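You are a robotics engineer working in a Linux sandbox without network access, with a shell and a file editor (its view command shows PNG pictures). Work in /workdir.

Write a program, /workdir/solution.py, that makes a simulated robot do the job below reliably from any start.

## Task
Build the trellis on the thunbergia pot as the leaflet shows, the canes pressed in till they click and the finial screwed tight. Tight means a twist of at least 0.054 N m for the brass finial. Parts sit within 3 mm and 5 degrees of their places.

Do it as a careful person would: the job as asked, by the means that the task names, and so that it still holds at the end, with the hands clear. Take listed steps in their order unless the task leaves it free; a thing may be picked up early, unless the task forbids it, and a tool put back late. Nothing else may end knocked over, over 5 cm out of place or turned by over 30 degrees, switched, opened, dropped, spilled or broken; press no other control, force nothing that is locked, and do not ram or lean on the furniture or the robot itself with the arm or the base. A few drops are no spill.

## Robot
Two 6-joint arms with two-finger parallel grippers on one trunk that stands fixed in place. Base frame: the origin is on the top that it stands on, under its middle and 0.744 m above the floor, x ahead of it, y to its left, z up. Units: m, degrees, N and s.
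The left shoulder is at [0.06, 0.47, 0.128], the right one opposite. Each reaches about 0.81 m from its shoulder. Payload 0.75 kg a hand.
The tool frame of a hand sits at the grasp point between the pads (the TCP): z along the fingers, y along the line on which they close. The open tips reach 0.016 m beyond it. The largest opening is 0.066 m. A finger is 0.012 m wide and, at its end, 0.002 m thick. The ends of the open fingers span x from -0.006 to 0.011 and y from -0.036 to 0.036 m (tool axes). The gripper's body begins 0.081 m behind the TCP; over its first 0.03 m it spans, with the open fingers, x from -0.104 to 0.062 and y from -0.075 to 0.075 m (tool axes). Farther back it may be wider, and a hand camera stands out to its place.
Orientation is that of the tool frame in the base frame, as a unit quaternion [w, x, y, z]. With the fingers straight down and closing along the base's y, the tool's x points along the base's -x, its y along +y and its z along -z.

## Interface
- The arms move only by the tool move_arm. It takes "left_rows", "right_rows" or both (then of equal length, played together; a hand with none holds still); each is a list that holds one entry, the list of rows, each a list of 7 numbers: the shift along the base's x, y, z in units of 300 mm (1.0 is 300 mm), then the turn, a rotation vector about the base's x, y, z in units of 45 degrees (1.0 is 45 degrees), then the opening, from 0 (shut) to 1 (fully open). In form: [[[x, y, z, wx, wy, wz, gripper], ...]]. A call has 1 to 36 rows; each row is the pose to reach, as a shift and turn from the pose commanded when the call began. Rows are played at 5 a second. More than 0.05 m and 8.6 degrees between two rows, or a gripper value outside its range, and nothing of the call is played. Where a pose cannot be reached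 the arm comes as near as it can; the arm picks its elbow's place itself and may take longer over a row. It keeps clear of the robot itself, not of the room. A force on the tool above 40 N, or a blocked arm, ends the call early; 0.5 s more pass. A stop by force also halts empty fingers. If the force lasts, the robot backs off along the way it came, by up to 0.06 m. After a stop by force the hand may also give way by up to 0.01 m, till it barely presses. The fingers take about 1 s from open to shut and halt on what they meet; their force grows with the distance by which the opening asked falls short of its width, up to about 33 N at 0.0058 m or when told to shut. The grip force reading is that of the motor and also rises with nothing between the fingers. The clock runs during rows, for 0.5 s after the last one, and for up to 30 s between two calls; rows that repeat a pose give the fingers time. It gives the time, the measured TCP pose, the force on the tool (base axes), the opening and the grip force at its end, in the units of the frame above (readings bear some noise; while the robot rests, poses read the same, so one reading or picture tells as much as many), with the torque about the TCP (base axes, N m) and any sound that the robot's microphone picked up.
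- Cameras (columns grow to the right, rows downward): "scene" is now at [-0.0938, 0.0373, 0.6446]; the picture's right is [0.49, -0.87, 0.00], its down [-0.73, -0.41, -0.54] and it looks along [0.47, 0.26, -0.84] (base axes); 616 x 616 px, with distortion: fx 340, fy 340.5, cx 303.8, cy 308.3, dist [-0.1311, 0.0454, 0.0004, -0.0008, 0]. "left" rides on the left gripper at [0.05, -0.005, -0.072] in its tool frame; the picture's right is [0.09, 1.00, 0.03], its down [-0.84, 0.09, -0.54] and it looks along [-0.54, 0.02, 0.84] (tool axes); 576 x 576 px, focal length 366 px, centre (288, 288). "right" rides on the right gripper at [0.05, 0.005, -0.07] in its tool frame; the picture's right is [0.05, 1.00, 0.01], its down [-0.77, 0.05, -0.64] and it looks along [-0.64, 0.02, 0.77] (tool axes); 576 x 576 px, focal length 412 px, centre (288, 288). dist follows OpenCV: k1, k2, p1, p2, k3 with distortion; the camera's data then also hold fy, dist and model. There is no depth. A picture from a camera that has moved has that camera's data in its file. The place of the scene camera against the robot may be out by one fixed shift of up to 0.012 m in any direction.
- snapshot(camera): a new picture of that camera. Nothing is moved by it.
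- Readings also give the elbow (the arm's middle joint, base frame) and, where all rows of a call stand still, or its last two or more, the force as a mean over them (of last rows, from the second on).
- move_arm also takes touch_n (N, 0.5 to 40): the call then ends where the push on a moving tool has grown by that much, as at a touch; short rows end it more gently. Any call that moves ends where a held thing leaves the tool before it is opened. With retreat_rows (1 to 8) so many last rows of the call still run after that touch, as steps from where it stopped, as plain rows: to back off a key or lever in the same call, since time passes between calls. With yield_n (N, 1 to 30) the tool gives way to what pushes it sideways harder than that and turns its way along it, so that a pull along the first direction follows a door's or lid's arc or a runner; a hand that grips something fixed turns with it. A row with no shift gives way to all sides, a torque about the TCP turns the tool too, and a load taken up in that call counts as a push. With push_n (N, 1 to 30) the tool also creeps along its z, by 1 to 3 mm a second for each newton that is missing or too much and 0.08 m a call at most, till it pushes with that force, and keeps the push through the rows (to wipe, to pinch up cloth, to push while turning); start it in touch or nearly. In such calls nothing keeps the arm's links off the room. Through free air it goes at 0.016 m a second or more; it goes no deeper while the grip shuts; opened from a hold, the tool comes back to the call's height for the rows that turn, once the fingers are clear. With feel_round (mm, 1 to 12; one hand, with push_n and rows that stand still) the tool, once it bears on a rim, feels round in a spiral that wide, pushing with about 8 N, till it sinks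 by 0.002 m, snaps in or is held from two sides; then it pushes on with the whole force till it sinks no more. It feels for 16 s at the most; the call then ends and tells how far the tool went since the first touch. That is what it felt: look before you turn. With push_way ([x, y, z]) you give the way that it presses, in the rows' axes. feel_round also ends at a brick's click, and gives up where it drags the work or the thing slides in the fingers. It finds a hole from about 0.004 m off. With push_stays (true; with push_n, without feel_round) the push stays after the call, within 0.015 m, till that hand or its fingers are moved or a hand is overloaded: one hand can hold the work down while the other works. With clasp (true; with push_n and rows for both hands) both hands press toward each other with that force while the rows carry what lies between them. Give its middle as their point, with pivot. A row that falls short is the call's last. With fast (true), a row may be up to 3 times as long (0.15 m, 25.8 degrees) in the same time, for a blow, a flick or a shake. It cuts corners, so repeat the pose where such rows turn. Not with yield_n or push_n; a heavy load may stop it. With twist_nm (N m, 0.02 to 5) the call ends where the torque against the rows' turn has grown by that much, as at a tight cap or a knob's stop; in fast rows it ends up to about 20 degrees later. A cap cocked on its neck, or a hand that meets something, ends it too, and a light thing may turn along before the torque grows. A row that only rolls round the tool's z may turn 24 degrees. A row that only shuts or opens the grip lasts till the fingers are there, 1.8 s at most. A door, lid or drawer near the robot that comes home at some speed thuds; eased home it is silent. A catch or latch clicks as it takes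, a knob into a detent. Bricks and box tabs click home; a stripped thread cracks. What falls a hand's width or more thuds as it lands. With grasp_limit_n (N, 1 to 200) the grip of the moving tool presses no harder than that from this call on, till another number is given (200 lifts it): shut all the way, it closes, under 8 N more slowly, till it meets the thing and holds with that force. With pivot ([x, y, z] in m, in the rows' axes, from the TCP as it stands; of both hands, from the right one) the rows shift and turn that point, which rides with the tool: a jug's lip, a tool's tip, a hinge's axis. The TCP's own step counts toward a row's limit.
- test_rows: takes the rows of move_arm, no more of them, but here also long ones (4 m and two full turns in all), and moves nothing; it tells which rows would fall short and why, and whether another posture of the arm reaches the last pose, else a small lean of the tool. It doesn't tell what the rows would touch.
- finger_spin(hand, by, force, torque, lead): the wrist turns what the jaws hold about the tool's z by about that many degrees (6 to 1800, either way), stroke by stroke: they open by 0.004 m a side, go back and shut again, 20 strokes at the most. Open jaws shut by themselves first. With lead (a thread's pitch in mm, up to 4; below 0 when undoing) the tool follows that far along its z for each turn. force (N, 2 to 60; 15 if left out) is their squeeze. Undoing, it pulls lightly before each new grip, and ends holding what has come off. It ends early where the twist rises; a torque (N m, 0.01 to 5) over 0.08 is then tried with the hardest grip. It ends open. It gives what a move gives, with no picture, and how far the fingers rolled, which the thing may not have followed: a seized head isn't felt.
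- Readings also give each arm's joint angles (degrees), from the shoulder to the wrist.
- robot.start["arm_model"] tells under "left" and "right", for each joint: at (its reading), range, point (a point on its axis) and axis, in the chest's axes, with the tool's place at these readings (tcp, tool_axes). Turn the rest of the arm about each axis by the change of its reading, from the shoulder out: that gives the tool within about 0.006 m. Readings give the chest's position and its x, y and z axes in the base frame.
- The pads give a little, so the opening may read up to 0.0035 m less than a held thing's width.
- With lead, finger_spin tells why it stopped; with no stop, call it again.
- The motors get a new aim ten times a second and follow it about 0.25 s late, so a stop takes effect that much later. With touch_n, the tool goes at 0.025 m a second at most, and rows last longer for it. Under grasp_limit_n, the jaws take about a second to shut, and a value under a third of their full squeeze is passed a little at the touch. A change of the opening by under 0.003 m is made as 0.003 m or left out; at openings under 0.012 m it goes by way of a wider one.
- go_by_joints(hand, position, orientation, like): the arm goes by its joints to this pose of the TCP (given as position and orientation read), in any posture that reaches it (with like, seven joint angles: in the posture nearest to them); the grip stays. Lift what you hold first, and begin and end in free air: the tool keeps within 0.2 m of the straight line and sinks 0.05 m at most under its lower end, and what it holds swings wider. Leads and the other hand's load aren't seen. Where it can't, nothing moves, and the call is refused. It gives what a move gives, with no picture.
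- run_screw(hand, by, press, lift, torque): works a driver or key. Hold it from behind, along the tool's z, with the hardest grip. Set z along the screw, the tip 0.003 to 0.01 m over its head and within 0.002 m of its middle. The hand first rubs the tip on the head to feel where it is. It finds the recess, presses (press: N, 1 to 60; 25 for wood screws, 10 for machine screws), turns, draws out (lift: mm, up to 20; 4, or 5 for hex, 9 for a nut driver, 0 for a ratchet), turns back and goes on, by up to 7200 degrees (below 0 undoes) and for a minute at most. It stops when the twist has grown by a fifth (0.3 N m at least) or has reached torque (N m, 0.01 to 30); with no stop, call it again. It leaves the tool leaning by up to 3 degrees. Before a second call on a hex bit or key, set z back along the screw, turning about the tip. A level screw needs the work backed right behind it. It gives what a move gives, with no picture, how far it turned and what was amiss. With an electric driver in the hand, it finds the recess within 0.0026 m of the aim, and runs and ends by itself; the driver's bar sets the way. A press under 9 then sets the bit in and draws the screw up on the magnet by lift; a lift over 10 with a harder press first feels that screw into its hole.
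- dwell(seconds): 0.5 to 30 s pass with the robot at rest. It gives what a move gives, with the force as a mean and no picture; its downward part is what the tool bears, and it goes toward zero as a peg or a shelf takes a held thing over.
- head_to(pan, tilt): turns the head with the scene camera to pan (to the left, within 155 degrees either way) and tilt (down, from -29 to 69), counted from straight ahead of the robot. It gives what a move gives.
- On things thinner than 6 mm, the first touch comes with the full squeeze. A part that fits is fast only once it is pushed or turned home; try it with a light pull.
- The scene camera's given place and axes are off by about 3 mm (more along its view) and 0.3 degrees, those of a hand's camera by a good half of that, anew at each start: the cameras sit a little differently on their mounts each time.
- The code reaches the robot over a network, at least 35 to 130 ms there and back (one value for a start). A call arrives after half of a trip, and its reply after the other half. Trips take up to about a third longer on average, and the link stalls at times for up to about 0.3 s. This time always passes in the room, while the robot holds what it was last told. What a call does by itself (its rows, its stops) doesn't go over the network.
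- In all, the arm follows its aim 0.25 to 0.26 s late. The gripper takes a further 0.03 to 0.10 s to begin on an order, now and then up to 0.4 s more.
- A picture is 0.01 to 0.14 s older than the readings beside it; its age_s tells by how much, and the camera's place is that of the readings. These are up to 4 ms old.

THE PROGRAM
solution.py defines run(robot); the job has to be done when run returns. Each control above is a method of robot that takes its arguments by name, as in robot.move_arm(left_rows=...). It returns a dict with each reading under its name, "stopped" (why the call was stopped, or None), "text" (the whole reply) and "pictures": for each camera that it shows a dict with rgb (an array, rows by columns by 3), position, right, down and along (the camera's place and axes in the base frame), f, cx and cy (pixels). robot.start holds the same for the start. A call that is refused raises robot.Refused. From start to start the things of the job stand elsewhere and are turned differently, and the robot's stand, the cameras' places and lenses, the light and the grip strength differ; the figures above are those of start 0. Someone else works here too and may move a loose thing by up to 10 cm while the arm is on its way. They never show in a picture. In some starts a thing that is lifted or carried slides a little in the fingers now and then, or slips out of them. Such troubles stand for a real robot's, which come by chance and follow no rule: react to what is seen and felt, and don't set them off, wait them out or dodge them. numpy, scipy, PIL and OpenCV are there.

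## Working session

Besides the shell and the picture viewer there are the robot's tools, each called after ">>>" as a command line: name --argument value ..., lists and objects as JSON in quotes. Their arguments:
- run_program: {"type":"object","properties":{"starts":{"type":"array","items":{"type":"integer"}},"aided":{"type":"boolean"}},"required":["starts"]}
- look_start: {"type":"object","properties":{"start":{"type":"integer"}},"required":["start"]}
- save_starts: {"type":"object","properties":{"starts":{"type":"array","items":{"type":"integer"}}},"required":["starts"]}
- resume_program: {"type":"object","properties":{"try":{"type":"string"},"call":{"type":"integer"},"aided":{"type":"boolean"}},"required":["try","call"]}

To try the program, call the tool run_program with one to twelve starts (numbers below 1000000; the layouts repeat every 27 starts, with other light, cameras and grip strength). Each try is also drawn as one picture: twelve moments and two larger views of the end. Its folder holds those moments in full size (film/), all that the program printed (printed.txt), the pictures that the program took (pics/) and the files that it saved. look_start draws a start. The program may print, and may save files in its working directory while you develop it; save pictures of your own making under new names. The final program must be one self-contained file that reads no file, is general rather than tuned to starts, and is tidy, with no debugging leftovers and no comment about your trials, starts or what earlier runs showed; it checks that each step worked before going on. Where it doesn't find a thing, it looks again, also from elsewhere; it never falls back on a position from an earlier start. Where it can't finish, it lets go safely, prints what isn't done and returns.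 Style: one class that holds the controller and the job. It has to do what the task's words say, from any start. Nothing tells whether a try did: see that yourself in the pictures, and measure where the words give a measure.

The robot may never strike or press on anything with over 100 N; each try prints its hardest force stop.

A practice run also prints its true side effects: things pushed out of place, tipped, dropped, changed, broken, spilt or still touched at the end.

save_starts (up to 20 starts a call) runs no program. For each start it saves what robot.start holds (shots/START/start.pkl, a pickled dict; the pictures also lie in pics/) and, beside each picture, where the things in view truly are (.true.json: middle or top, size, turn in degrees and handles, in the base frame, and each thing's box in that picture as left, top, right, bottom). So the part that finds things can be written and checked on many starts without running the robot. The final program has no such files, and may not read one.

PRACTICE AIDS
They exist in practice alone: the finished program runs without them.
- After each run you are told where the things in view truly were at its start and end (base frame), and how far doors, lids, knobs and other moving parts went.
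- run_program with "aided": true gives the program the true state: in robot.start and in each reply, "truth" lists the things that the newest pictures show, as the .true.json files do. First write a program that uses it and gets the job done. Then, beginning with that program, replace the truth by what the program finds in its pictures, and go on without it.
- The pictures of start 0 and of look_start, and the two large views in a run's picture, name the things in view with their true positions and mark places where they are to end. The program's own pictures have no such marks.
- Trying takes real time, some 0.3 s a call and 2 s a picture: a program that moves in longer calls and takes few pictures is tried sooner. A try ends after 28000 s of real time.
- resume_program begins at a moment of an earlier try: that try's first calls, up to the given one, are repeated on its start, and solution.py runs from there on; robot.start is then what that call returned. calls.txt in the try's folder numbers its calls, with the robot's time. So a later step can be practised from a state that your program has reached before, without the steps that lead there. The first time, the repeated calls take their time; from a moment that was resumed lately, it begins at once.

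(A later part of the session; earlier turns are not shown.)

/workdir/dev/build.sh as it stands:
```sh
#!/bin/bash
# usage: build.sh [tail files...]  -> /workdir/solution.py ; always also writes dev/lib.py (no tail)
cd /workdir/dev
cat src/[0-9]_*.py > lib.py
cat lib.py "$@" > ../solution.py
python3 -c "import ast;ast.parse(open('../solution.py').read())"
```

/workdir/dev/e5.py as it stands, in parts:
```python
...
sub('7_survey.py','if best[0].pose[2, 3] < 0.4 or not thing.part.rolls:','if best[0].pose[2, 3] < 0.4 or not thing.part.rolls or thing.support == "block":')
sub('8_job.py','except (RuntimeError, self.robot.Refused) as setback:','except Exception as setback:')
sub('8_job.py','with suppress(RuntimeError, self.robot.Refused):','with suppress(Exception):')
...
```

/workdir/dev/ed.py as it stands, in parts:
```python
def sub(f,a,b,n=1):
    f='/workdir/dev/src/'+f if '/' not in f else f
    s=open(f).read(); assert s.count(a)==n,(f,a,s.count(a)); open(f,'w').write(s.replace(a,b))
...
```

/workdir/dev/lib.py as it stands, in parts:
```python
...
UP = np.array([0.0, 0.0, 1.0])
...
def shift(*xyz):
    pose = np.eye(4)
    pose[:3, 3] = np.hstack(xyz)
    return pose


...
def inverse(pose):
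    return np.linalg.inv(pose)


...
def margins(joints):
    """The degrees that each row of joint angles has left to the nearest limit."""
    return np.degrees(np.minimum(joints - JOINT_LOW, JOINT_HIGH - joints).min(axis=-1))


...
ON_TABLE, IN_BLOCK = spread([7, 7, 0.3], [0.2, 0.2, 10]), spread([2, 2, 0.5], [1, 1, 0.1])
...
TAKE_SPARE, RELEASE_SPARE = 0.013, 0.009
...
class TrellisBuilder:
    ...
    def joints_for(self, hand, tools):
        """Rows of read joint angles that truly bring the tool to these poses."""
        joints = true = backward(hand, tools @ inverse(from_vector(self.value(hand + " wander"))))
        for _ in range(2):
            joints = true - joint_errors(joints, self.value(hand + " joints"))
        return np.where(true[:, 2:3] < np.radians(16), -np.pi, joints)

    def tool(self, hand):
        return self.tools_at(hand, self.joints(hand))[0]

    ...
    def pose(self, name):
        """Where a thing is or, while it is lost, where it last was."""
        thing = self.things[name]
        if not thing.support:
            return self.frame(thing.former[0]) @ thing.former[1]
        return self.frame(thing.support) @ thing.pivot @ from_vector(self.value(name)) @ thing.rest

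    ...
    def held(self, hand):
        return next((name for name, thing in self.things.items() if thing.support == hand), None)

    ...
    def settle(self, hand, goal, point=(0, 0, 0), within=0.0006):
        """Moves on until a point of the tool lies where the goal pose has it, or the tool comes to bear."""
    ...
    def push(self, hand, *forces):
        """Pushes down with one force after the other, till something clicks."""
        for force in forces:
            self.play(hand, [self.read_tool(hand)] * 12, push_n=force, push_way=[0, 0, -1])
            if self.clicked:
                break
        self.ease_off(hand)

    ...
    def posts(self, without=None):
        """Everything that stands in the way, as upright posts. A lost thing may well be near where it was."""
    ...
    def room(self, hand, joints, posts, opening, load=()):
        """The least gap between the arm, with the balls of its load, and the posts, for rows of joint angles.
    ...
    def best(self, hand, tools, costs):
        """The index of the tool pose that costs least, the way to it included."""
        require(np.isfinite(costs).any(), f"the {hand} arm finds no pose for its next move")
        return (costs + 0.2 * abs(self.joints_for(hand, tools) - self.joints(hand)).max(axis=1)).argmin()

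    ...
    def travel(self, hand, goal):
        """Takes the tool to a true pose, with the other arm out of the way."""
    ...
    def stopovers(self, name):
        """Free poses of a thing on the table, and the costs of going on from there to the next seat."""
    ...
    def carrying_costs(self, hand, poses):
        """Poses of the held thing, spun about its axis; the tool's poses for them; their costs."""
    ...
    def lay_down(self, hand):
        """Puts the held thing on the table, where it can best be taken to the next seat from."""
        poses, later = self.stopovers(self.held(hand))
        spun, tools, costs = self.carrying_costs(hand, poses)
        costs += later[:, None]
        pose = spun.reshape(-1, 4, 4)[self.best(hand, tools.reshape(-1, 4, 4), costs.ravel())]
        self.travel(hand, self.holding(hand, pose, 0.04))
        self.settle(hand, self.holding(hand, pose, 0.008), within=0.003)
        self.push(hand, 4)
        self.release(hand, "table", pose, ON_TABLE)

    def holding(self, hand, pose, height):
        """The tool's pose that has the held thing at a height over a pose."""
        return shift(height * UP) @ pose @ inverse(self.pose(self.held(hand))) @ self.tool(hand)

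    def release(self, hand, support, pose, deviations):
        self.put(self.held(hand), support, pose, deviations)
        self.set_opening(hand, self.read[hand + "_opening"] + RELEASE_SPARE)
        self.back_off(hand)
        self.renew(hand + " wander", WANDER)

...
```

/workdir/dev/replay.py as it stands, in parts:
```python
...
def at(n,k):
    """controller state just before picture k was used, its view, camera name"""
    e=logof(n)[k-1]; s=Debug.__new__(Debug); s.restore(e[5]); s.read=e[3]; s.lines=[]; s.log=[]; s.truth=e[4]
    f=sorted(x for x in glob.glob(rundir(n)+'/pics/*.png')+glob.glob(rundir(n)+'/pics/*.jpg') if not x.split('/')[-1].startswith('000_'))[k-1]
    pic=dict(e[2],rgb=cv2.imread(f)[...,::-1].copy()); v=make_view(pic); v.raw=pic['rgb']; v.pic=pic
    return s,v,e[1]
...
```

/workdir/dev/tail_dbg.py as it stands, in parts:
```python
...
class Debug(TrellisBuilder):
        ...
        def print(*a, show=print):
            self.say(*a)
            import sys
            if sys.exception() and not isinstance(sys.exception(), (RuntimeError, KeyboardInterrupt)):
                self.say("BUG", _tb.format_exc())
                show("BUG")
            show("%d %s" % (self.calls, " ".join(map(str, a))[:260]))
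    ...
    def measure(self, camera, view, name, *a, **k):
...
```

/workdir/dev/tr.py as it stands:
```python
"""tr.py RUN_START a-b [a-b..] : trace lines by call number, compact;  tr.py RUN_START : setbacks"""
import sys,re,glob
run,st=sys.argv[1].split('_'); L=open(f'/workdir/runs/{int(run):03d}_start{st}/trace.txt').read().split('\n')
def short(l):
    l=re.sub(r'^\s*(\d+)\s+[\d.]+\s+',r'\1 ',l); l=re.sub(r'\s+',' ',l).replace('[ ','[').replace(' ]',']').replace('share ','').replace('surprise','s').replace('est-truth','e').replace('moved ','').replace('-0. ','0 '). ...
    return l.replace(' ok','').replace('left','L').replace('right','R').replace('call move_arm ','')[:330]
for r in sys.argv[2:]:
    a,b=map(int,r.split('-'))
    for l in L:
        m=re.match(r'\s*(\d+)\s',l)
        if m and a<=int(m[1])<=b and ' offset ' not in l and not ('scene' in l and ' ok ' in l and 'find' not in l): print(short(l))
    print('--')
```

```bash
cd /workdir/dev && cat src/3_parts.py
```

```text
# ---------------------------------------------------------------- the parts
# Each part's frame lies in the middle of its foot, z up, with sockets on its x and y axes.
# The whole kit comes a few percent larger or smaller; that scale is measured at run time.

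CLAY, GREEN, IRON, BRASS, PALE, BRIGHT, ROBOT, LEAF = range(8)
SOCKET_CIRCLE, SOCKET_TOP, RIM_RADIUS, RIM_TOP, SOIL_TOP = 0.0676, 0.087, 0.0882, 0.0855, 0.071
PLANT_RADIUS, PLANT_TOP = 0.047, 0.186
CANE_LENGTH, CANE_RADIUS, SPIGOT = 0.087, 0.0059, 0.0145
BLOCK_SIZE = np.array([0.1, 0.22, 0.021])
HOOP_HEIGHT, BOSS_RADIUS, CUP_DEPTH = 0.0313, 0.0106, 0.0124
HUB_RADIUS, HUB_TOP, STUD_TOP = 0.0117, 0.0543, 0.0645
FINIAL_RADIUS, FINIAL_LENGTH, THREAD, PITCH, TIGHT = 0.012, 0.0399, 0.0058, 0.001, 0.054
TWIST = 1.4 * TIGHT
STOREY = CANE_LENGTH - SPIGOT - CUP_DEPTH
QUARTERS = np.array([[1.0, 0.0], [0.0, 1.0], [-1.0, 0.0], [0.0, -1.0]])
SOCKETS = SOCKET_CIRCLE * QUARTERS
BLOCK_HOLES = np.array([[x, y, 0.006] for x in (-0.03, 0.03) for y in (-0.09, -0.03, 0.03, 0.09)])


def around(count):
    angles = 2 * np.pi * np.arange(count) / count
    return np.stack([np.cos(angles), np.sin(angles), np.zeros(count)], axis=1)


def cone(a, b, radius_a, radius_b, colour):
    """A convex solid between two circles, as (corners, colour)."""
    a, b = np.array(a, float), np.array(b, float)
    across = np.linalg.svd([b - a])[2][1:]
    spokes = 1.005 * around(24)[:, :2] @ across
    return np.vstack([a + radius_a * spokes, b + radius_b * spokes]), colour


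def lathe(profile, colour, at=(0, 0)):
    return [cone((*at, z0), (*at, z1), r0, r1, colour) for (z0, r0), (z1, r1) in zip(profile, profile[1:])]


def wire(points, radius):
    return [cone(a, b, radius, radius, IRON) for a, b in zip(points, points[1:])]


def ring(height):
    points = SOCKET_CIRCLE * 1.002 * around(32) + height * UP
    return wire(np.vstack([points, points[:1]]), 0.0035)


def placed(solids, pose):
    return [(apply(pose, corners), colour) for corners, colour in solids]


def rim(at, height, radius, colour, count):
    """Rows (point, tangent, outward, colour) along the edge of an upper face; below 0 the radius is a hole's."""
    spokes = around(count)
    return np.c_[np.r_[at, height] + abs(radius) * spokes, np.cross(UP, spokes), np.sign(radius) * spokes,
                 np.full(count, colour)]


def balls(points, radius):
    return [(*point, radius) for point in points]


def marks_around(bulk, rest):
    """Pairs of points, one in a part that rests so and one in the air level beside it."""
    centres, radii = apply(rest, bulk[:, :3]), bulk[:, 3]
    inside = np.repeat(centres, 8, axis=0)
    outside = inside + ((radii + 0.007)[:, None, None] * around(8)).reshape(-1, 3)
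    free = (np.linalg.norm(outside[:, None, :2] - centres[:, :2], axis=2) > radii + 0.005).all(axis=1)
    return np.stack([inside, outside], axis=1)[free]


def marks_along(corners, gap):
    """Pairs of points, just inside and just outside a rectangle's edges."""
    marks = []
    for a, b, c in zip(corners, np.roll(corners, -1, axis=0), np.roll(corners, -2, axis=0)):
        inward = gap * (c - b) / np.linalg.norm(c - b)
        marks += [(point + inward, point - inward) for point in np.linspace(a, b, 10)[1:-1]]
    return np.array(marks)


def grip(hold, tilt, facing=0, depth=0.0, cost=0.0, aside=PAD_MIDDLE, skew=0, width=None):
    """A way to hold a part: the point between the pads, and the tool's pose from there."""
    return SimpleNamespace(hold=np.array(hold), cost=cost + (abs(tilt) + abs(skew)) / 20, width=width,
                           tool=turn("x", skew) @ turn("z", facing) @ from_above(tilt) @ shift(-aside, 0, -depth))


def cross_grip(height, tilt, bite, cost, **more):
    """A grip across a round part that lies on the table, the fingers' lower corners by bite under its axis."""
    slant = np.radians(abs(tilt) - 90)
    corner = abs(np.sin(slant)) * 0.0065 - np.sign(tilt) * np.sin(slant) * PAD_MIDDLE
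    return grip(height * UP, tilt, depth=FINGER_REACH - (bite - corner) / np.cos(slant), cost=cost, **more)


def lying(radius, length):
    """The pose of a round part that lies along x, its middle over the origin."""
    return shift(-length / 2, 0, radius) @ turn("y", 90)


def model(colour, solids, bulk, rims=(), rest=np.eye(4), marks=None, **more):
    """A part: its looks (solids, rims), balls that fill its bulk, how it rests and the marks it is found by.

    Its grips are good for seating it; its rescues only get it out of a tight place.
    """
    bulk = np.array(bulk)
    return SimpleNamespace(colour=colour, solids=solids, bulk=bulk, rims=np.vstack([np.zeros((0, 10)), *rims]),
                           rest=rest, rolls=bool(lean(rest) > 30), marks=marks_around(bulk, rest) if marks is None else marks,
                           **{"sizes": (1,), "contrast": 25, "blur": 0.0004, "rescues": [], **more})


POT_SLICES = ((0.07, 0.02), (0.075, 0.04), (0.08, 0.055), (RIM_RADIUS, SOIL_TOP), (0.035, 0.11), (PLANT_RADIUS, 0.13),
              (PLANT_RADIUS, 0.15), (0.027, 0.17), (0.027, PLANT_TOP))
POT = model(
    CLAY, [], [(0, 0, top - radius, radius) for radius, top in POT_SLICES]
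    + balls(0.084 * around(40) + (RIM_TOP - 0.005) * UP, 0.005)
    + balls(SOCKET_CIRCLE * around(4) + (SOCKET_TOP - BOSS_RADIUS) * UP, BOSS_RADIUS),
    [rim((0, 0), RIM_TOP, RIM_RADIUS, CLAY, 100), rim((0, 0), RIM_TOP, -0.0822, BRIGHT, 100)]
    + [rim(at, SOCKET_TOP, radius, BRIGHT, count) for at in SOCKETS for radius, count in ((0.0105, 24), (-0.00415, 14))],
    marks=np.array([(0.0855 * way, 0.074 * way) for way in around(32) if abs(way).max() < 0.95]
                   + [(at + 0.0075 * way, at + 0.02 * way) for at in SOCKET_CIRCLE * around(4) for way in around(8)
                      if way @ at < 0.01]) + RIM_TOP * UP,
    sizes=(0.96, 1, 1.04), headings=range(0, 90, 6))
POT_BODY = lathe([(0, 0.066), (RIM_TOP, RIM_RADIUS)], CLAY)
PLANT = lathe([(0.09, 0.03), (0.125, PLANT_RADIUS), (PLANT_TOP - 0.008, 0.036)], LEAF)
CANE = model(
    GREEN, lathe([(0.0151, CANE_RADIUS), (CANE_LENGTH - 0.0038, CANE_RADIUS), (CANE_LENGTH, 0.003)], GREEN)
    + [solid for z in (0.033, 0.058) for solid in lathe([(z - 0.0012, 0.0065), (z + 0.0012, 0.0065)], GREEN)],
    balls(np.outer(np.linspace(CANE_RADIUS, CANE_LENGTH - CANE_RADIUS, 6), UP), CANE_RADIUS),
    rest=lying(0.0065, CANE_LENGTH), headings=range(0, 360, 10), width=2 * CANE_RADIUS, spins=range(0, 360, 15),
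    grips=[grip(0.07 * UP, tilt, depth=0.002, cost=2 * (tilt > 30)) for tilt in (0, 10, 20, 30, 40)]
    + [cross_grip(0.066, tilt, 0.004, 2) for tilt in (-60, -75, -90)],
    rescues=[cross_grip(height, side * tilt, 0.003, 4, skew=skew, width=0.0075 * (height < SPIGOT))
             for height, tilts, skews in ((0.008, (125, 140), (-35, 35)), (0.05, (60, 90, 120), (0,)),
                                          (0.022, (90, 110, 125, 140), (0, -20, 20, -35, 35)),
                                          (0.079, (40, 55, 70, 90), (0, -20, 20, -35, 35)))
             for side in (1, -1) for tilt in tilts for skew in skews])
BARE_CANE = model(GREEN, CANE.solids + lathe([(0, 0.0025), (0.0008, 0.0041), (0.0151, 0.0041)], PALE), CANE.bulk)
HOOP = model(
    IRON, ring(0.0197) + [solid for at in SOCKETS for solid in
                          lathe([(0, BOSS_RADIUS), (HOOP_HEIGHT, BOSS_RADIUS)], IRON, at)
                          + lathe([(0.0116, 0.0113), (0.0136, 0.0113)], IRON, at)],
    balls([(*at, z) for at in SOCKETS for z in (BOSS_RADIUS, HOOP_HEIGHT - BOSS_RADIUS)], BOSS_RADIUS)
    + balls(SOCKET_CIRCLE * around(24) + 0.0197 * UP, 0.0045),
    [rim(at, HOOP_HEIGHT - 0.0012, -0.0038, BRIGHT, 14) for at in SOCKETS],
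    headings=range(0, 90, 9), width=2 * BOSS_RADIUS, spins=range(0, 360, 90),
    grips=[grip((SOCKET_CIRCLE, 0, 0.024), tilt, facing) for tilt in (0, 15, 30) for facing in (90, -90)])
CROWN_ARM = ((SOCKET_CIRCLE, 0.022), (0.0611, 0.0355), (0.045, 0.043), (0.025, 0.0461), (0.008, 0.046))
CROWN = model(
    IRON, ring(0.0143) + lathe([(0.0381, HUB_RADIUS), (HUB_TOP, HUB_RADIUS)], IRON)
    + [solid for way in QUARTERS for solid in wire([(*(radius * way), z) for radius, z in CROWN_ARM], 0.0027)
       + lathe([(0, BOSS_RADIUS), (0.0198, BOSS_RADIUS), (0.0243, 0.0059)], IRON, SOCKET_CIRCLE * way)],
    balls([(*at, BOSS_RADIUS) for at in SOCKETS], BOSS_RADIUS) + balls(SOCKET_CIRCLE * around(24) + 0.0143 * UP, 0.0045)
    + balls([(*(radius * way), z) for way in QUARTERS for radius, z in CROWN_ARM[1:4]], 0.004)
    + [(0, 0, HUB_TOP - HUB_RADIUS, HUB_RADIUS), (0, 0, STUD_TOP - 0.003, 0.003)],
    headings=range(0, 90, 9), width=2 * HUB_RADIUS, spins=range(0, 360, 90),
    grips=[grip(0.047 * UP, tilt, 45, 0.007) for tilt in (0, 10, 20, 30)])
FINIAL = model(
    BRASS, lathe([(0, FINIAL_RADIUS), (0.0119, FINIAL_RADIUS)], BRASS)
    + lathe([(0.0119, 0.0069), (0.0203, 0.01165), (0.028, 0.0101), (FINIAL_LENGTH, 0.0017)], BRASS),
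    balls(np.outer([0.011, 0.024], UP), 0.011) + [(0, 0, FINIAL_LENGTH - 0.005, 0.005)],
    [rim((0, 0), FINIAL_LENGTH, 0.0017, BRASS, 24)],
    rest=lying(FINIAL_RADIUS, FINIAL_LENGTH), headings=range(0, 360, 15), width=2 * FINIAL_RADIUS,
    contrast=55, blur=0.0005, spins=range(0, 360, 12),
    # Near a tilt of -30 degrees the camera sees the held finial end-on, which tells little.
    grips=[cross_grip(0.011, tilt, 0.0075, 6 * np.exp(-((tilt + 30) / 30)**2))
           for tilt in (*range(50, 131, 10), *range(-122, -41, 10))]
    + [grip(0.012 * UP, tilt, depth=0.01, cost=2) for tilt in (0, 15, 30)],
    rescues=[cross_grip(0.006, side * tilt, 0.005, 2) for side in (1, -1) for tilt in (75, 90, 105, 120)]
    + [cross_grip(FINIAL_LENGTH / 2, 90, 0.004, 2, skew=skew, width=FINIAL_LENGTH) for skew in (90, -90)])
SCREWING_GRIPS = [grip(0.014 * UP, tilt, depth=0.008, cost=tilt / 12, aside=0) for tilt in range(0, 61, 5)]
BLOCK_FACE = np.array([[-0.5, -0.5, 1], [0.5, -0.5, 1], [0.5, 0.5, 1], [-0.5, 0.5, 1]]) * BLOCK_SIZE
BLOCK = model(
    BRASS, [(np.vstack([BLOCK_FACE, BLOCK_FACE * [1, 1, 0]]), BRASS)],
    balls([(x, y, BLOCK_SIZE[2] - 0.029) for x in (-0.025, 0.025) for y in np.linspace(-0.086, 0.086, 6)], 0.029),
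    marks=marks_along(BLOCK_FACE, 0.008), headings=range(0, 180, 4))
CARD = np.array([[0, -0.215, 0], [0, 0.215, 0], [0.155, 0.215, 0.27], [0.155, -0.215, 0.27]])
LEAFLET = model(
    BRIGHT, [(1.06 * CARD, BRIGHT)],
    balls([(0.03 + 0.57 * z, y, z) for z in (0, 0.06, 0.13, 0.2, 0.26) for y in np.linspace(-0.2, 0.2, 9)], 0.035),
    marks=marks_along(CARD, 0.011), sizes=(0.92, 0.97, 1.02, 1.07), headings=range(-70, 70, 4))
KIT = {"pot": POT, "block": BLOCK, "leaflet": LEAFLET, "crown": CROWN, "hoop": HOOP, "finial": FINIAL}
TWINS = {"hoop": CROWN, "crown": HOOP}
FLOORS = {"table": (0.0, np.inf), "block": (BLOCK_SIZE[2], BLOCK_SIZE[:2] / 2 + 0.02), "pot": (SOIL_TOP, RIM_RADIUS)}
STACK, CANES = ["pot", "hoop", "crown"], [f"cane {number}" for number in range(8)]


def seat_for(title, part, support, place, depth, short, force, hover=0.025):
    """A part's place on its support. They meet at depth above there, and a push of force takes it short of there."""
    return SimpleNamespace(title=title, part=part, support=support, place=np.array(place), depth=depth, short=short,
                           force=force, hover=hover, guides=STACK[:STACK.index(support) + 1][-2:])


CANE_SEATS = [seat_for(f"the {count} cane in the {support}", CANE, support, (*at, top - SPIGOT), SPIGOT, 0.004, 10)
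              for support, top in (("pot", SOCKET_TOP), ("hoop", HOOP_HEIGHT))
              for count, at in zip(("first", "second", "third", "fourth"), SOCKETS)]
HOOP_SEAT = seat_for("the hoop on the canes", HOOP, "pot", (SOCKET_TOP + STOREY) * UP, CUP_DEPTH, 0.001, 12)
CROWN_SEAT = seat_for("the crown on the canes", CROWN, "hoop", (HOOP_HEIGHT + STOREY) * UP, CUP_DEPTH, 0.001, 12)
FINIAL_SEAT = seat_for("the finial on the crown", FINIAL, "crown", HUB_TOP * UP, STUD_TOP - HUB_TOP, 0.005, 4, 0.01)
SEATS = [*CANE_SEATS[:4], HOOP_SEAT, *CANE_SEATS[4:], CROWN_SEAT, FINIAL_SEAT]
```

```bash
cd /workdir/dev && ./build.sh tail_dbg.py && cat > t73.py <<'E'
from replay import *
np.set_printoptions(precision=3,suppress=True,linewidth=160)
s,v,c=at('40_108',87)
print(c, s.held('left'))
s.measure('left',v,'finial')
print(inverse(s.pose('finial'))@s.tool('left'))
poses,later=s.stopovers('finial')
print(len(poses), later.min(), np.unique(np.round(poses[:,2,2],2)))
spun,tools,costs=s.carrying_costs('left',poses)
print(np.isfinite(costs).sum(), (abs(tools[...,2,1])<0.15).sum(), costs.shape)
lv=abs(tools[...,2,1])<0.15
T=tools[lv]; print(np.unique(np.round(T[:,2,2],2)), np.unique(np.round(T[:,2,3]-s.table,4)), s.table)
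T=T[T[:,2,2]<0]
j=s.joints_for('left',T); m=margins(j); print((m>0).sum())
r=s.room('left',j[m>0],s.posts(),s.read['left_opening']+RELEASE_SPARE); print(np.sort(r)[::-1][:10])
E
python3 t73.py
```

```text
left finial
[[-0.383  0.006  0.924 -0.005]
 [ 0.005 -1.     0.008 -0.   ]
 [ 0.924  0.008  0.383  0.004]
 [ 0.     0.     0.     1.   ]]
360 3.957527954257742 [0. 1.]
0 1840 (360, 30)
[-0.92  0.38  0.92] [0.004 0.007 0.017] -0.004336227379233102
188
[-0. -0. -0. -0. -0. -0. -0. -0. -0. -0.]
```

```bash
cd /workdir/dev && cat ed.py && python3 - <<'E'
from ed import *
sub('8_job','''        spun, tools, costs = self.carrying_costs(hand, poses)
        costs += later[:, None]
        pose = spun.reshape(-1, 4, 4)[self.best(hand, tools.reshape(-1, 4, 4), costs.ravel())]
        self.travel(hand, self.holding(hand, pose, 0.04))
        self.settle(hand, self.holding(hand, pose, 0.008), within=0.003)
        self.push(hand, 4)
        self.release(hand, "table", pose, ON_TABLE)
''','''        spun, tools, costs = self.carrying_costs(hand, shift(0.005 * UP) @ poses)
        costs += later[:, None]
        over = spun.reshape(-1, 4, 4)[self.best(hand, tools.reshape(-1, 4, 4), costs.ravel())]
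        self.travel(hand, self.holding(hand, over, 0.035))
        self.settle(hand, self.holding(hand, over, 0.003), within=0.003)
        self.push(hand, 4)
        self.release(hand, "table", shift(-0.005 * UP) @ over, ON_TABLE)
''')
E
python3 tr.py 40_101 445-472 505-520 | cut -c1-200; python3 tr.py 40_104 378-391 | cut -c1-200
```

```text
def sub(f,a,b,n=1):
    f='/workdir/dev/src/'+f if '/' not in f else f
    s=open(f).read(); assert s.count(a)==n,(f,a,s.count(a)); open(f,'w').write(s.replace(a,b))
def between(f,a,b,new):
    """replace from a up to (not including) b"""
    f='/workdir/dev/src/'+f if '/' not in f else f
    s=open(f).read(); assert s.count(a)==1,(f,a,s.count(a)); i=s.index(a); j=s.index(b,i+1) if b else len(s); open(f,'w').write(s[:i]+new+s[j:])
445 {'push_n': 12} | F [5.2, -7.6, 14.3]
447 v101 L pot 0.96 n 90 s 0 [-0.2 0.3 0.2 0 0 0.1] | e [-3.5 -3 0.2] lean 0.3/0
447 v101 L hoop 0.85/0.92 n 244 s 1 [0.6 0.1 1.4 -0.8 -0.6 0.1] | e [-3.9 -3.9 -1.7] lean 0.8/2
447 v101 L crown 0.91 n 560 s 3 [1 0.7 0 0.6 -0.9 0.1] | e [-4.3 -4.1 -1.1] lean 1.4/2
448 opening 31.0 -> 31.2 0.2
449 settle [0.6 -1.8 -6.4]
450 v102 L pot 0.92 n 89 s 0 [0 0.4 0 0 0 0] | e [-3.5 -2.9 0.1] lean 0.3/0
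450 v102 L hoop 0.95 n 145 s 1 [0 0.3 -0.9 0.4 0.2 0.2] | e [-3.9 -3.7 -1.6] lean 0.5/0
450 v102 L crown 0.91 n 525 s 0 [0.3 0.1 0.1 0.4 0.3 -0.1] | e [-4.3 -3.7 -0.7] lean 0.4/0
450 STEP the finial on the crown
450 travel L [-49 148 161] tilt 15 q [113 -11 116 -9 60 26]
453 v103 L find finial table merit 0.90 n 54 of 13 [-48 62 9] | e [-2.8 0.5 0.6] lean 90.0/90
453 travel L [-54 80 68] tilt 12 q [113 16 102 -16 62 6]
455 v104 L finial 0.88/0.91 n 87 s 3 [1.1 0.8 0.5 1.3 0.1 -0.1] | e [-2.7 -0.2 0.3] lean 90.1/90
456 settle [0.7 -0.7 1.5]
457 {} | L hand out of reach, approached as far as the arm can: row 4 (row 4: the arm would meet the robot's body; short by 0.011 m and 0.0 degrees) F [0.1, -1.3, 1.8]
457 Setback with the finial on the crown: the L arm fell short of its aim
457 RECOVER
458 opening 45.9 -> 46.0 0.1
459 settle [3.8 1 -7.2]
463 STEP the finial on the crown
463 travel L [-87 127 95] tilt 30 q [128 2 120 -39 51 90]
466 v106 L find finial table merit 0.85 n 65 of 13 [-49 61 8] | e [-3.8 0.3 0.4] lean 90.0/90
466 travel L [-55 80 68] tilt 12 q [113 16 102 -16 62 6]
468 v107 L finial 0.91 n 88 s 2 [0.8 1.3 0.4 0.7 0.1 -0] | e [-3 -0.5 0.2] lean 90.0/90
469 settle [0.6 -0.7 0.2]
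470 {} | L hand out of reach, approached as far as the arm can: row 4 (row 4: the arm would meet the robot's body; short by 0.009 m and 0.0 degrees) F [-0.5, -0.7, 1.5]
470 Setback with the finial on the crown: the L arm fell short of its aim
470 RECOVER
471 opening 45.9 -> 46.0 0.0
472 settle [2.1 3.1 -6.8]
--
505 v116 L finial 0.97 n 132 s 2 [1 0.3 -0.3 0.1 0 -0.1] | e [-1.8 -0.8 -0.1] lean 90.1/90
510 settle [0.4 -1.7 0.4] [-1.2 -0.1 1.3] [0.5 1 -2] [0.9 -1.5 1.8] [0.8 -0.7 1.8]
513 opening 0.0 -> 22.0 29.6
514 settle [-2.4 2.8 -2.3]
515 v117 L finial 0.96 n 96 s 2 [0.9 0 0.1 -0.8 0.4 0.1] | e [-1.7 -0.5 -0.9] lean 90.1/90
515 travel L [354 95 327] tilt 71 q [30 9 86 69 77 -90]
516 INJECTED DROP finial [22 198 90]
517 Setback with the finial on the crown: the finial slipped out of the L hand
517 RECOVER
518 opening 9.0 -> 9.9 0.1
519 settle [1.6 -1.2 5]
--
378 Setback with the crown on the canes: the crown slipped out of the L hand
378 RECOVER
379 opening 9.0 -> 9.9 0.0
380 settle [-0.8 1.2 7.3]
382 v085 scene find crown table merit 0.92 n 211 of 6 [405 285 22] | e [1.7 -0.9 1.1] lean 0.0/0
382 STEP the crown on the canes
382 travel L [401 268 100] tilt 20 q [40 17 95 -18 79 124]
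384 v086 L crown 0.95 n 573 s 1 [1.1 0.7 0 -0.2 -0.2 0.1] | e [1.8 0.3 1] lean 0.1/0
385 settle [-1 0.5 0.2]
387 v087 L crown 0.94 n 536 s 1 [0 -0.4 0.1 -0.1 0 0.1] | e [1.8 0.2 1] lean 0.1/0
388 settle [0.3 -0.5 1.2]
389 opening 0.0 -> 22.6 31.0
390 {} STOPPED stopped in row 6 (L hand): the held thing L the tool; the commanded pose is now the measured one | F [-1.2, -0.1, -3.1]
390 settle
390 Setback with the crown on the canes: the crown slipped out of the L hand
390 RECOVER
391 opening 9.0 -> 8.1 0.1
--Traceback (most recent call last):
  File "<stdin>", line 2, in <module>
  File "/workdir/dev/ed.py", line 3, in sub
    s=open(f).read(); assert s.count(a)==n,(f,a,s.count(a)); open(f,'w').write(s.replace(a,b))
      ~~~~^^^
FileNotFoundError: [Errno 2] No such file or directory: '/workdir/dev/src/8_job'
```

```bash
cd /workdir/dev && python3 - <<'E'
from ed import *
sub('8_job.py','''        spun, tools, costs = self.carrying_costs(hand, poses)
        costs += later[:, None]
        pose = spun.reshape(-1, 4, 4)[self.best(hand, tools.reshape(-1, 4, 4), costs.ravel())]
        self.travel(hand, self.holding(hand, pose, 0.04))
        self.settle(hand, self.holding(hand, pose, 0.008), within=0.003)
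        self.push(hand, 4)
        self.release(hand, "table", pose, ON_TABLE)
''','''        spun, tools, costs = self.carrying_costs(hand, shift(0.005 * UP) @ poses)
        costs += later[:, None]
        over = spun.reshape(-1, 4, 4)[self.best(hand, tools.reshape(-1, 4, 4), costs.ravel())]
        self.travel(hand, self.holding(hand, over, 0.035))
        self.settle(hand, self.holding(hand, over, 0.003), within=0.003)
        self.push(hand, 4)
        self.release(hand, "table", shift(-0.005 * UP) @ over, ON_TABLE)
''')
E
cat src/1_head.py src/2_arm.py
```

```text
"""Builds the pot trellis: four canes, the hoop, four more canes, the crown, the finial.

The scene camera finds the parts roughly. The hand cameras then fit the parts' outlines, which
gives their exact places and also calibrates the arms. Lengths are in metres and angles in degrees,
but for joints and rotation vectors (radians). Poses are 4 x 4 matrices in the base frame.
"""
from contextlib import suppress
from types import SimpleNamespace

import cv2
import numpy as np
from scipy.ndimage import map_coordinates
from scipy.optimize import linear_sum_assignment
from scipy.spatial.distance import cdist
from scipy.spatial.transform import Rotation

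HANDS = ("left", "right")
UP = np.array([0.0, 0.0, 1.0])
CHANCE = np.random.default_rng(0)


def require(condition, setback):
    if not condition:
        raise RuntimeError(setback)


# ---------------------------------------------------------------- poses

def shift(*xyz):
    pose = np.eye(4)
    pose[:3, 3] = np.hstack(xyz)
    return pose


def turn(axis, degrees):
    pose = np.eye(4)
    pose[:3, :3] = Rotation.from_euler(axis, degrees, degrees=True).as_matrix()
    return pose


def from_vector(vector):
    """The pose after a shift and a turn (a rotation vector) that are made together."""
    half = cv2.Rodrigues(np.array(vector[3:6], float) / 2)[0]
    pose = np.eye(4)
    pose[:3, :3], pose[:3, 3] = half @ half, half @ vector[:3]
    return pose


def to_vector(pose):
    rotation = Rotation.from_matrix(pose[:3, :3]).as_rotvec()
    return np.r_[pose[:3, 3] @ cv2.Rodrigues(rotation / 2)[0], rotation]


def inverse(pose):
    return np.linalg.inv(pose)


def apply(pose, points):
    return np.asarray(points) @ pose[:3, :3].T + pose[:3, 3]


def heading(vector):
    return np.degrees(np.arctan2(vector[1], vector[0]))


def lean(pose):
    """The angle between a pose's z and the vertical."""
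    return np.degrees(np.arccos(np.clip(pose[2, 2], -1, 1)))


def jacobian(function, size):
    value = function(np.zeros(size))
    return value, np.stack([(function(1e-6 * e) - value) / 1e-6 for e in np.eye(size)], axis=-1)


def from_above(tilt):
    """A tool that points down, its fingers tilted toward x and its camera on the other side."""
    return turn("y", 180 - tilt)


# ---------------------------------------------------------------- the arms

SIDE = {"left": -1, "right": 1}
SHOULDER = {"left": np.array([0.06, 0.47, 0.128]), "right": np.array([0.06, -0.47, 0.128])}
UPPER_ARM, FOREARM, HAND_LENGTH = np.array([0.06, 0.0, 0.3]), 0.3, 0.2
JOINT_LOW = np.radians([-170, -98, 33, -115, 14, -166])
JOINT_HIGH = np.radians([170, 67, 173, 115, 123, 166])
FULL_OPENING, FINGER_REACH, PAD_MIDDLE = 0.066, 0.016, 0.0025
CAMERA_IN_TOOL, SIGHT_LINE = np.array([0.05, 0.0, -0.072]), np.array([-0.37, 0.0, 0.93])
LIMB_RADII = [0.04] * 2 + [0.05] * 3 + [0.042] * 5
MAST = [[0, 0, 0.058, -1, 0.053], [0, 0, 0.038, -1, 0.085]] + [[0.04 - 0.37 * z, 0, 0.018, z - 0.02, z + 0.02]
                                                               for z in np.arange(0.1, 0.6, 0.04)]
ARM_BASES = [[x, y, radius, -1, top] for y in (0.47, -0.47)
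             for x, radius, top in ((0.06, 0.118, 0.082), (0.06, 0.06, 0.177), (-0.06, 0.06, 0.102))]


def rotations(axis, angles):
    matrices, a, b = np.zeros((len(angles), 3, 3)), (axis + 1) % 3, (axis + 2) % 3
    matrices[:, axis, axis] = 1
    matrices[:, a, a] = matrices[:, b, b] = np.cos(angles)
    matrices[:, b, a], matrices[:, a, b] = np.sin(angles), -np.sin(angles)
    return matrices


def forward(hand, joints):
    """Tool poses, and points along upper arm and forearm, for rows of six joint angles."""
    q, side = np.atleast_2d(joints), SIDE[hand]
    upper = rotations(2, side * q[:, 0]) @ rotations(1, q[:, 1])
    lower = upper @ rotations(1, q[:, 2])
    limbs = ([SHOULDER[hand] + length * upper[:, :, 2] for length in np.linspace(0.19, UPPER_ARM[2], 3)]
             + [SHOULDER[hand] + upper @ UPPER_ARM + length * lower[:, :, 2] for length in np.linspace(0, FOREARM, 7)])
    axes = lower @ rotations(2, side * q[:, 3]) @ rotations(1, q[:, 4]) @ rotations(2, side * q[:, 5])
    tools = np.tile(np.eye(4), (len(q), 1, 1))
    tools[:, :3, :3], tools[:, :3, 3] = axes, limbs[-1] + HAND_LENGTH * axes[:, :, 2]
    return tools, np.stack(limbs, axis=1)


def backward(hand, tools):
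    """Rows of joint angles for tool poses; out of reach, the elbow lies beyond its limit."""
    tools, side = np.reshape(tools, (-1, 4, 4)), SIDE[hand]
    wrist = tools[:, :3, 3] - HAND_LENGTH * tools[:, :3, 2] - SHOULDER[hand]
    span, upper = np.linalg.norm(wrist, axis=1), np.linalg.norm(UPPER_ARM)
    crook = np.arctan2(UPPER_ARM[0], UPPER_ARM[2])
    bend = np.arccos(np.clip((span**2 - upper**2 - FOREARM**2) / (2 * upper * FOREARM), -1, 1))
    swing = np.arctan2(wrist[:, 1], wrist[:, 0])
    pitch = (np.arctan2(np.hypot(wrist[:, 0], wrist[:, 1]), wrist[:, 2])
             - np.arctan2(FOREARM * np.sin(bend), upper + FOREARM * np.cos(bend)))
    rest = np.swapaxes(rotations(2, swing) @ rotations(1, pitch + bend), 1, 2) @ tools[:, :3, :3]
    return np.stack([side * swing, pitch - crook, bend + crook, side * np.arctan2(rest[:, 1, 2], rest[:, 0, 2]),
                     np.arccos(np.clip(rest[:, 2, 2], -1, 1)),
                     side * np.arctan2(rest[:, 2, 1], -rest[:, 2, 0])], axis=1)


def margins(joints):
    """The degrees that each row of joint angles has left to the nearest limit."""
    return np.degrees(np.minimum(joints - JOINT_LOW, JOINT_HIGH - joints).min(axis=-1))


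def joint_errors(joints, errors):
    """True less read joint angles, given six offsets and three sags under gravity."""
    q = np.atleast_2d(joints)
    hand = HAND_LENGTH / 2 * (np.sin(q[:, 1] + q[:, 2]) * np.cos(q[:, 4])
                              + np.cos(q[:, 1] + q[:, 2]) * np.cos(q[:, 3]) * np.sin(q[:, 4]))
    forearm = hand + FOREARM * np.sin(q[:, 1] + q[:, 2])
    arm = forearm + UPPER_ARM[2] * np.sin(q[:, 1]) + UPPER_ARM[0] * np.cos(q[:, 1])
    change = np.tile(errors[:6], (len(q), 1))
    change[:, [1, 2, 4]] += errors[6:9] * np.c_[arm, forearm, hand]
    return change


def between(hand, start, end, step=0.03, angle=7.0):
    """Rows of joint angles from just after start to end, in steps that the tool can take."""
    tools = forward(hand, np.linspace(start, end, 9))[0]
    shifts = np.linalg.norm(np.diff(tools[:, :3, 3], axis=0), axis=1)
    turns = Rotation.from_matrix(tools[1:, :3, :3] @ np.swapaxes(tools[:-1, :3, :3], 1, 2)).magnitude()
    count = int(8 * max(shifts.max() / step, np.degrees(turns.max()) / angle)) + 1
    return np.linspace(start, end, count + 1)[1:]


def finger_hulls(opening):
    """The corners of both fingers' halves in the tool frame."""
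    sections = ((FINGER_REACH + 0.001, (-0.0065, 0.0075), (0, 0.003)), (-0.045, (-0.009, 0.028), (0.003, 0.04)),
                (-0.068, (-0.02, 0.03), (0.004, 0.04)))
    return [np.array([[x, side * (opening / 2 + y), z] for z, xs, ys in half for x in xs for y in ys])
            for side in (-1, 1) for half in (sections[:2], sections[1:])]


def hand_balls(opening):
    """Balls (x, y, z, radius) in the tool frame that cover fingers, rail, camera, housing and wrist."""
    fingers = [[x, side * (opening / 2 + y), z, radius] for side in (-1, 1) for x, y, z, radius in
               ((-0.004, 0.001, 0.0135, 0.003), (0.004, 0.001, 0.0135, 0.003),
                (0.002, 0.003, -0.002, 0.009), (0.003, 0.007, -0.02, 0.014),
                (-0.006, 0.013, -0.04, 0.013), (0.013, 0.013, -0.04, 0.013),
                (-0.012, 0.02, -0.062, 0.015), (0.019, 0.02, -0.062, 0.015))]
    rail = [[x, y, -0.094, 0.019] for x in (-0.014, 0.014) for y in np.linspace(-0.062, 0.062, 6)]
    return np.array(fingers + rail + [[*CAMERA_IN_TOOL, 0.015], [-0.085, 0, -0.118, 0.034], [-0.05, 0, -0.135, 0.028],
                                      [0, 0, -0.14, 0.042]])


def gaps(points, posts):
    """For each point, its least gap to upright posts (x, y, radius, bottom, top)."""
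    least = []
    for chunk in np.array_split(points.reshape(-1, 3), 1 + points.size // 3000):
        beside = cdist(chunk[:, :2], posts[:, :2]) - posts[:, 2]
        above = np.maximum(chunk[:, 2:] - posts[:, 4], posts[:, 3] - chunk[:, 2:])
        outside = np.sqrt(np.maximum(beside, 0)**2 + np.maximum(above, 0)**2)
        least.append((outside + np.minimum(np.maximum(beside, above), 0)).min(axis=1))
    return np.concatenate(least).reshape(points.shape[:-1])
```

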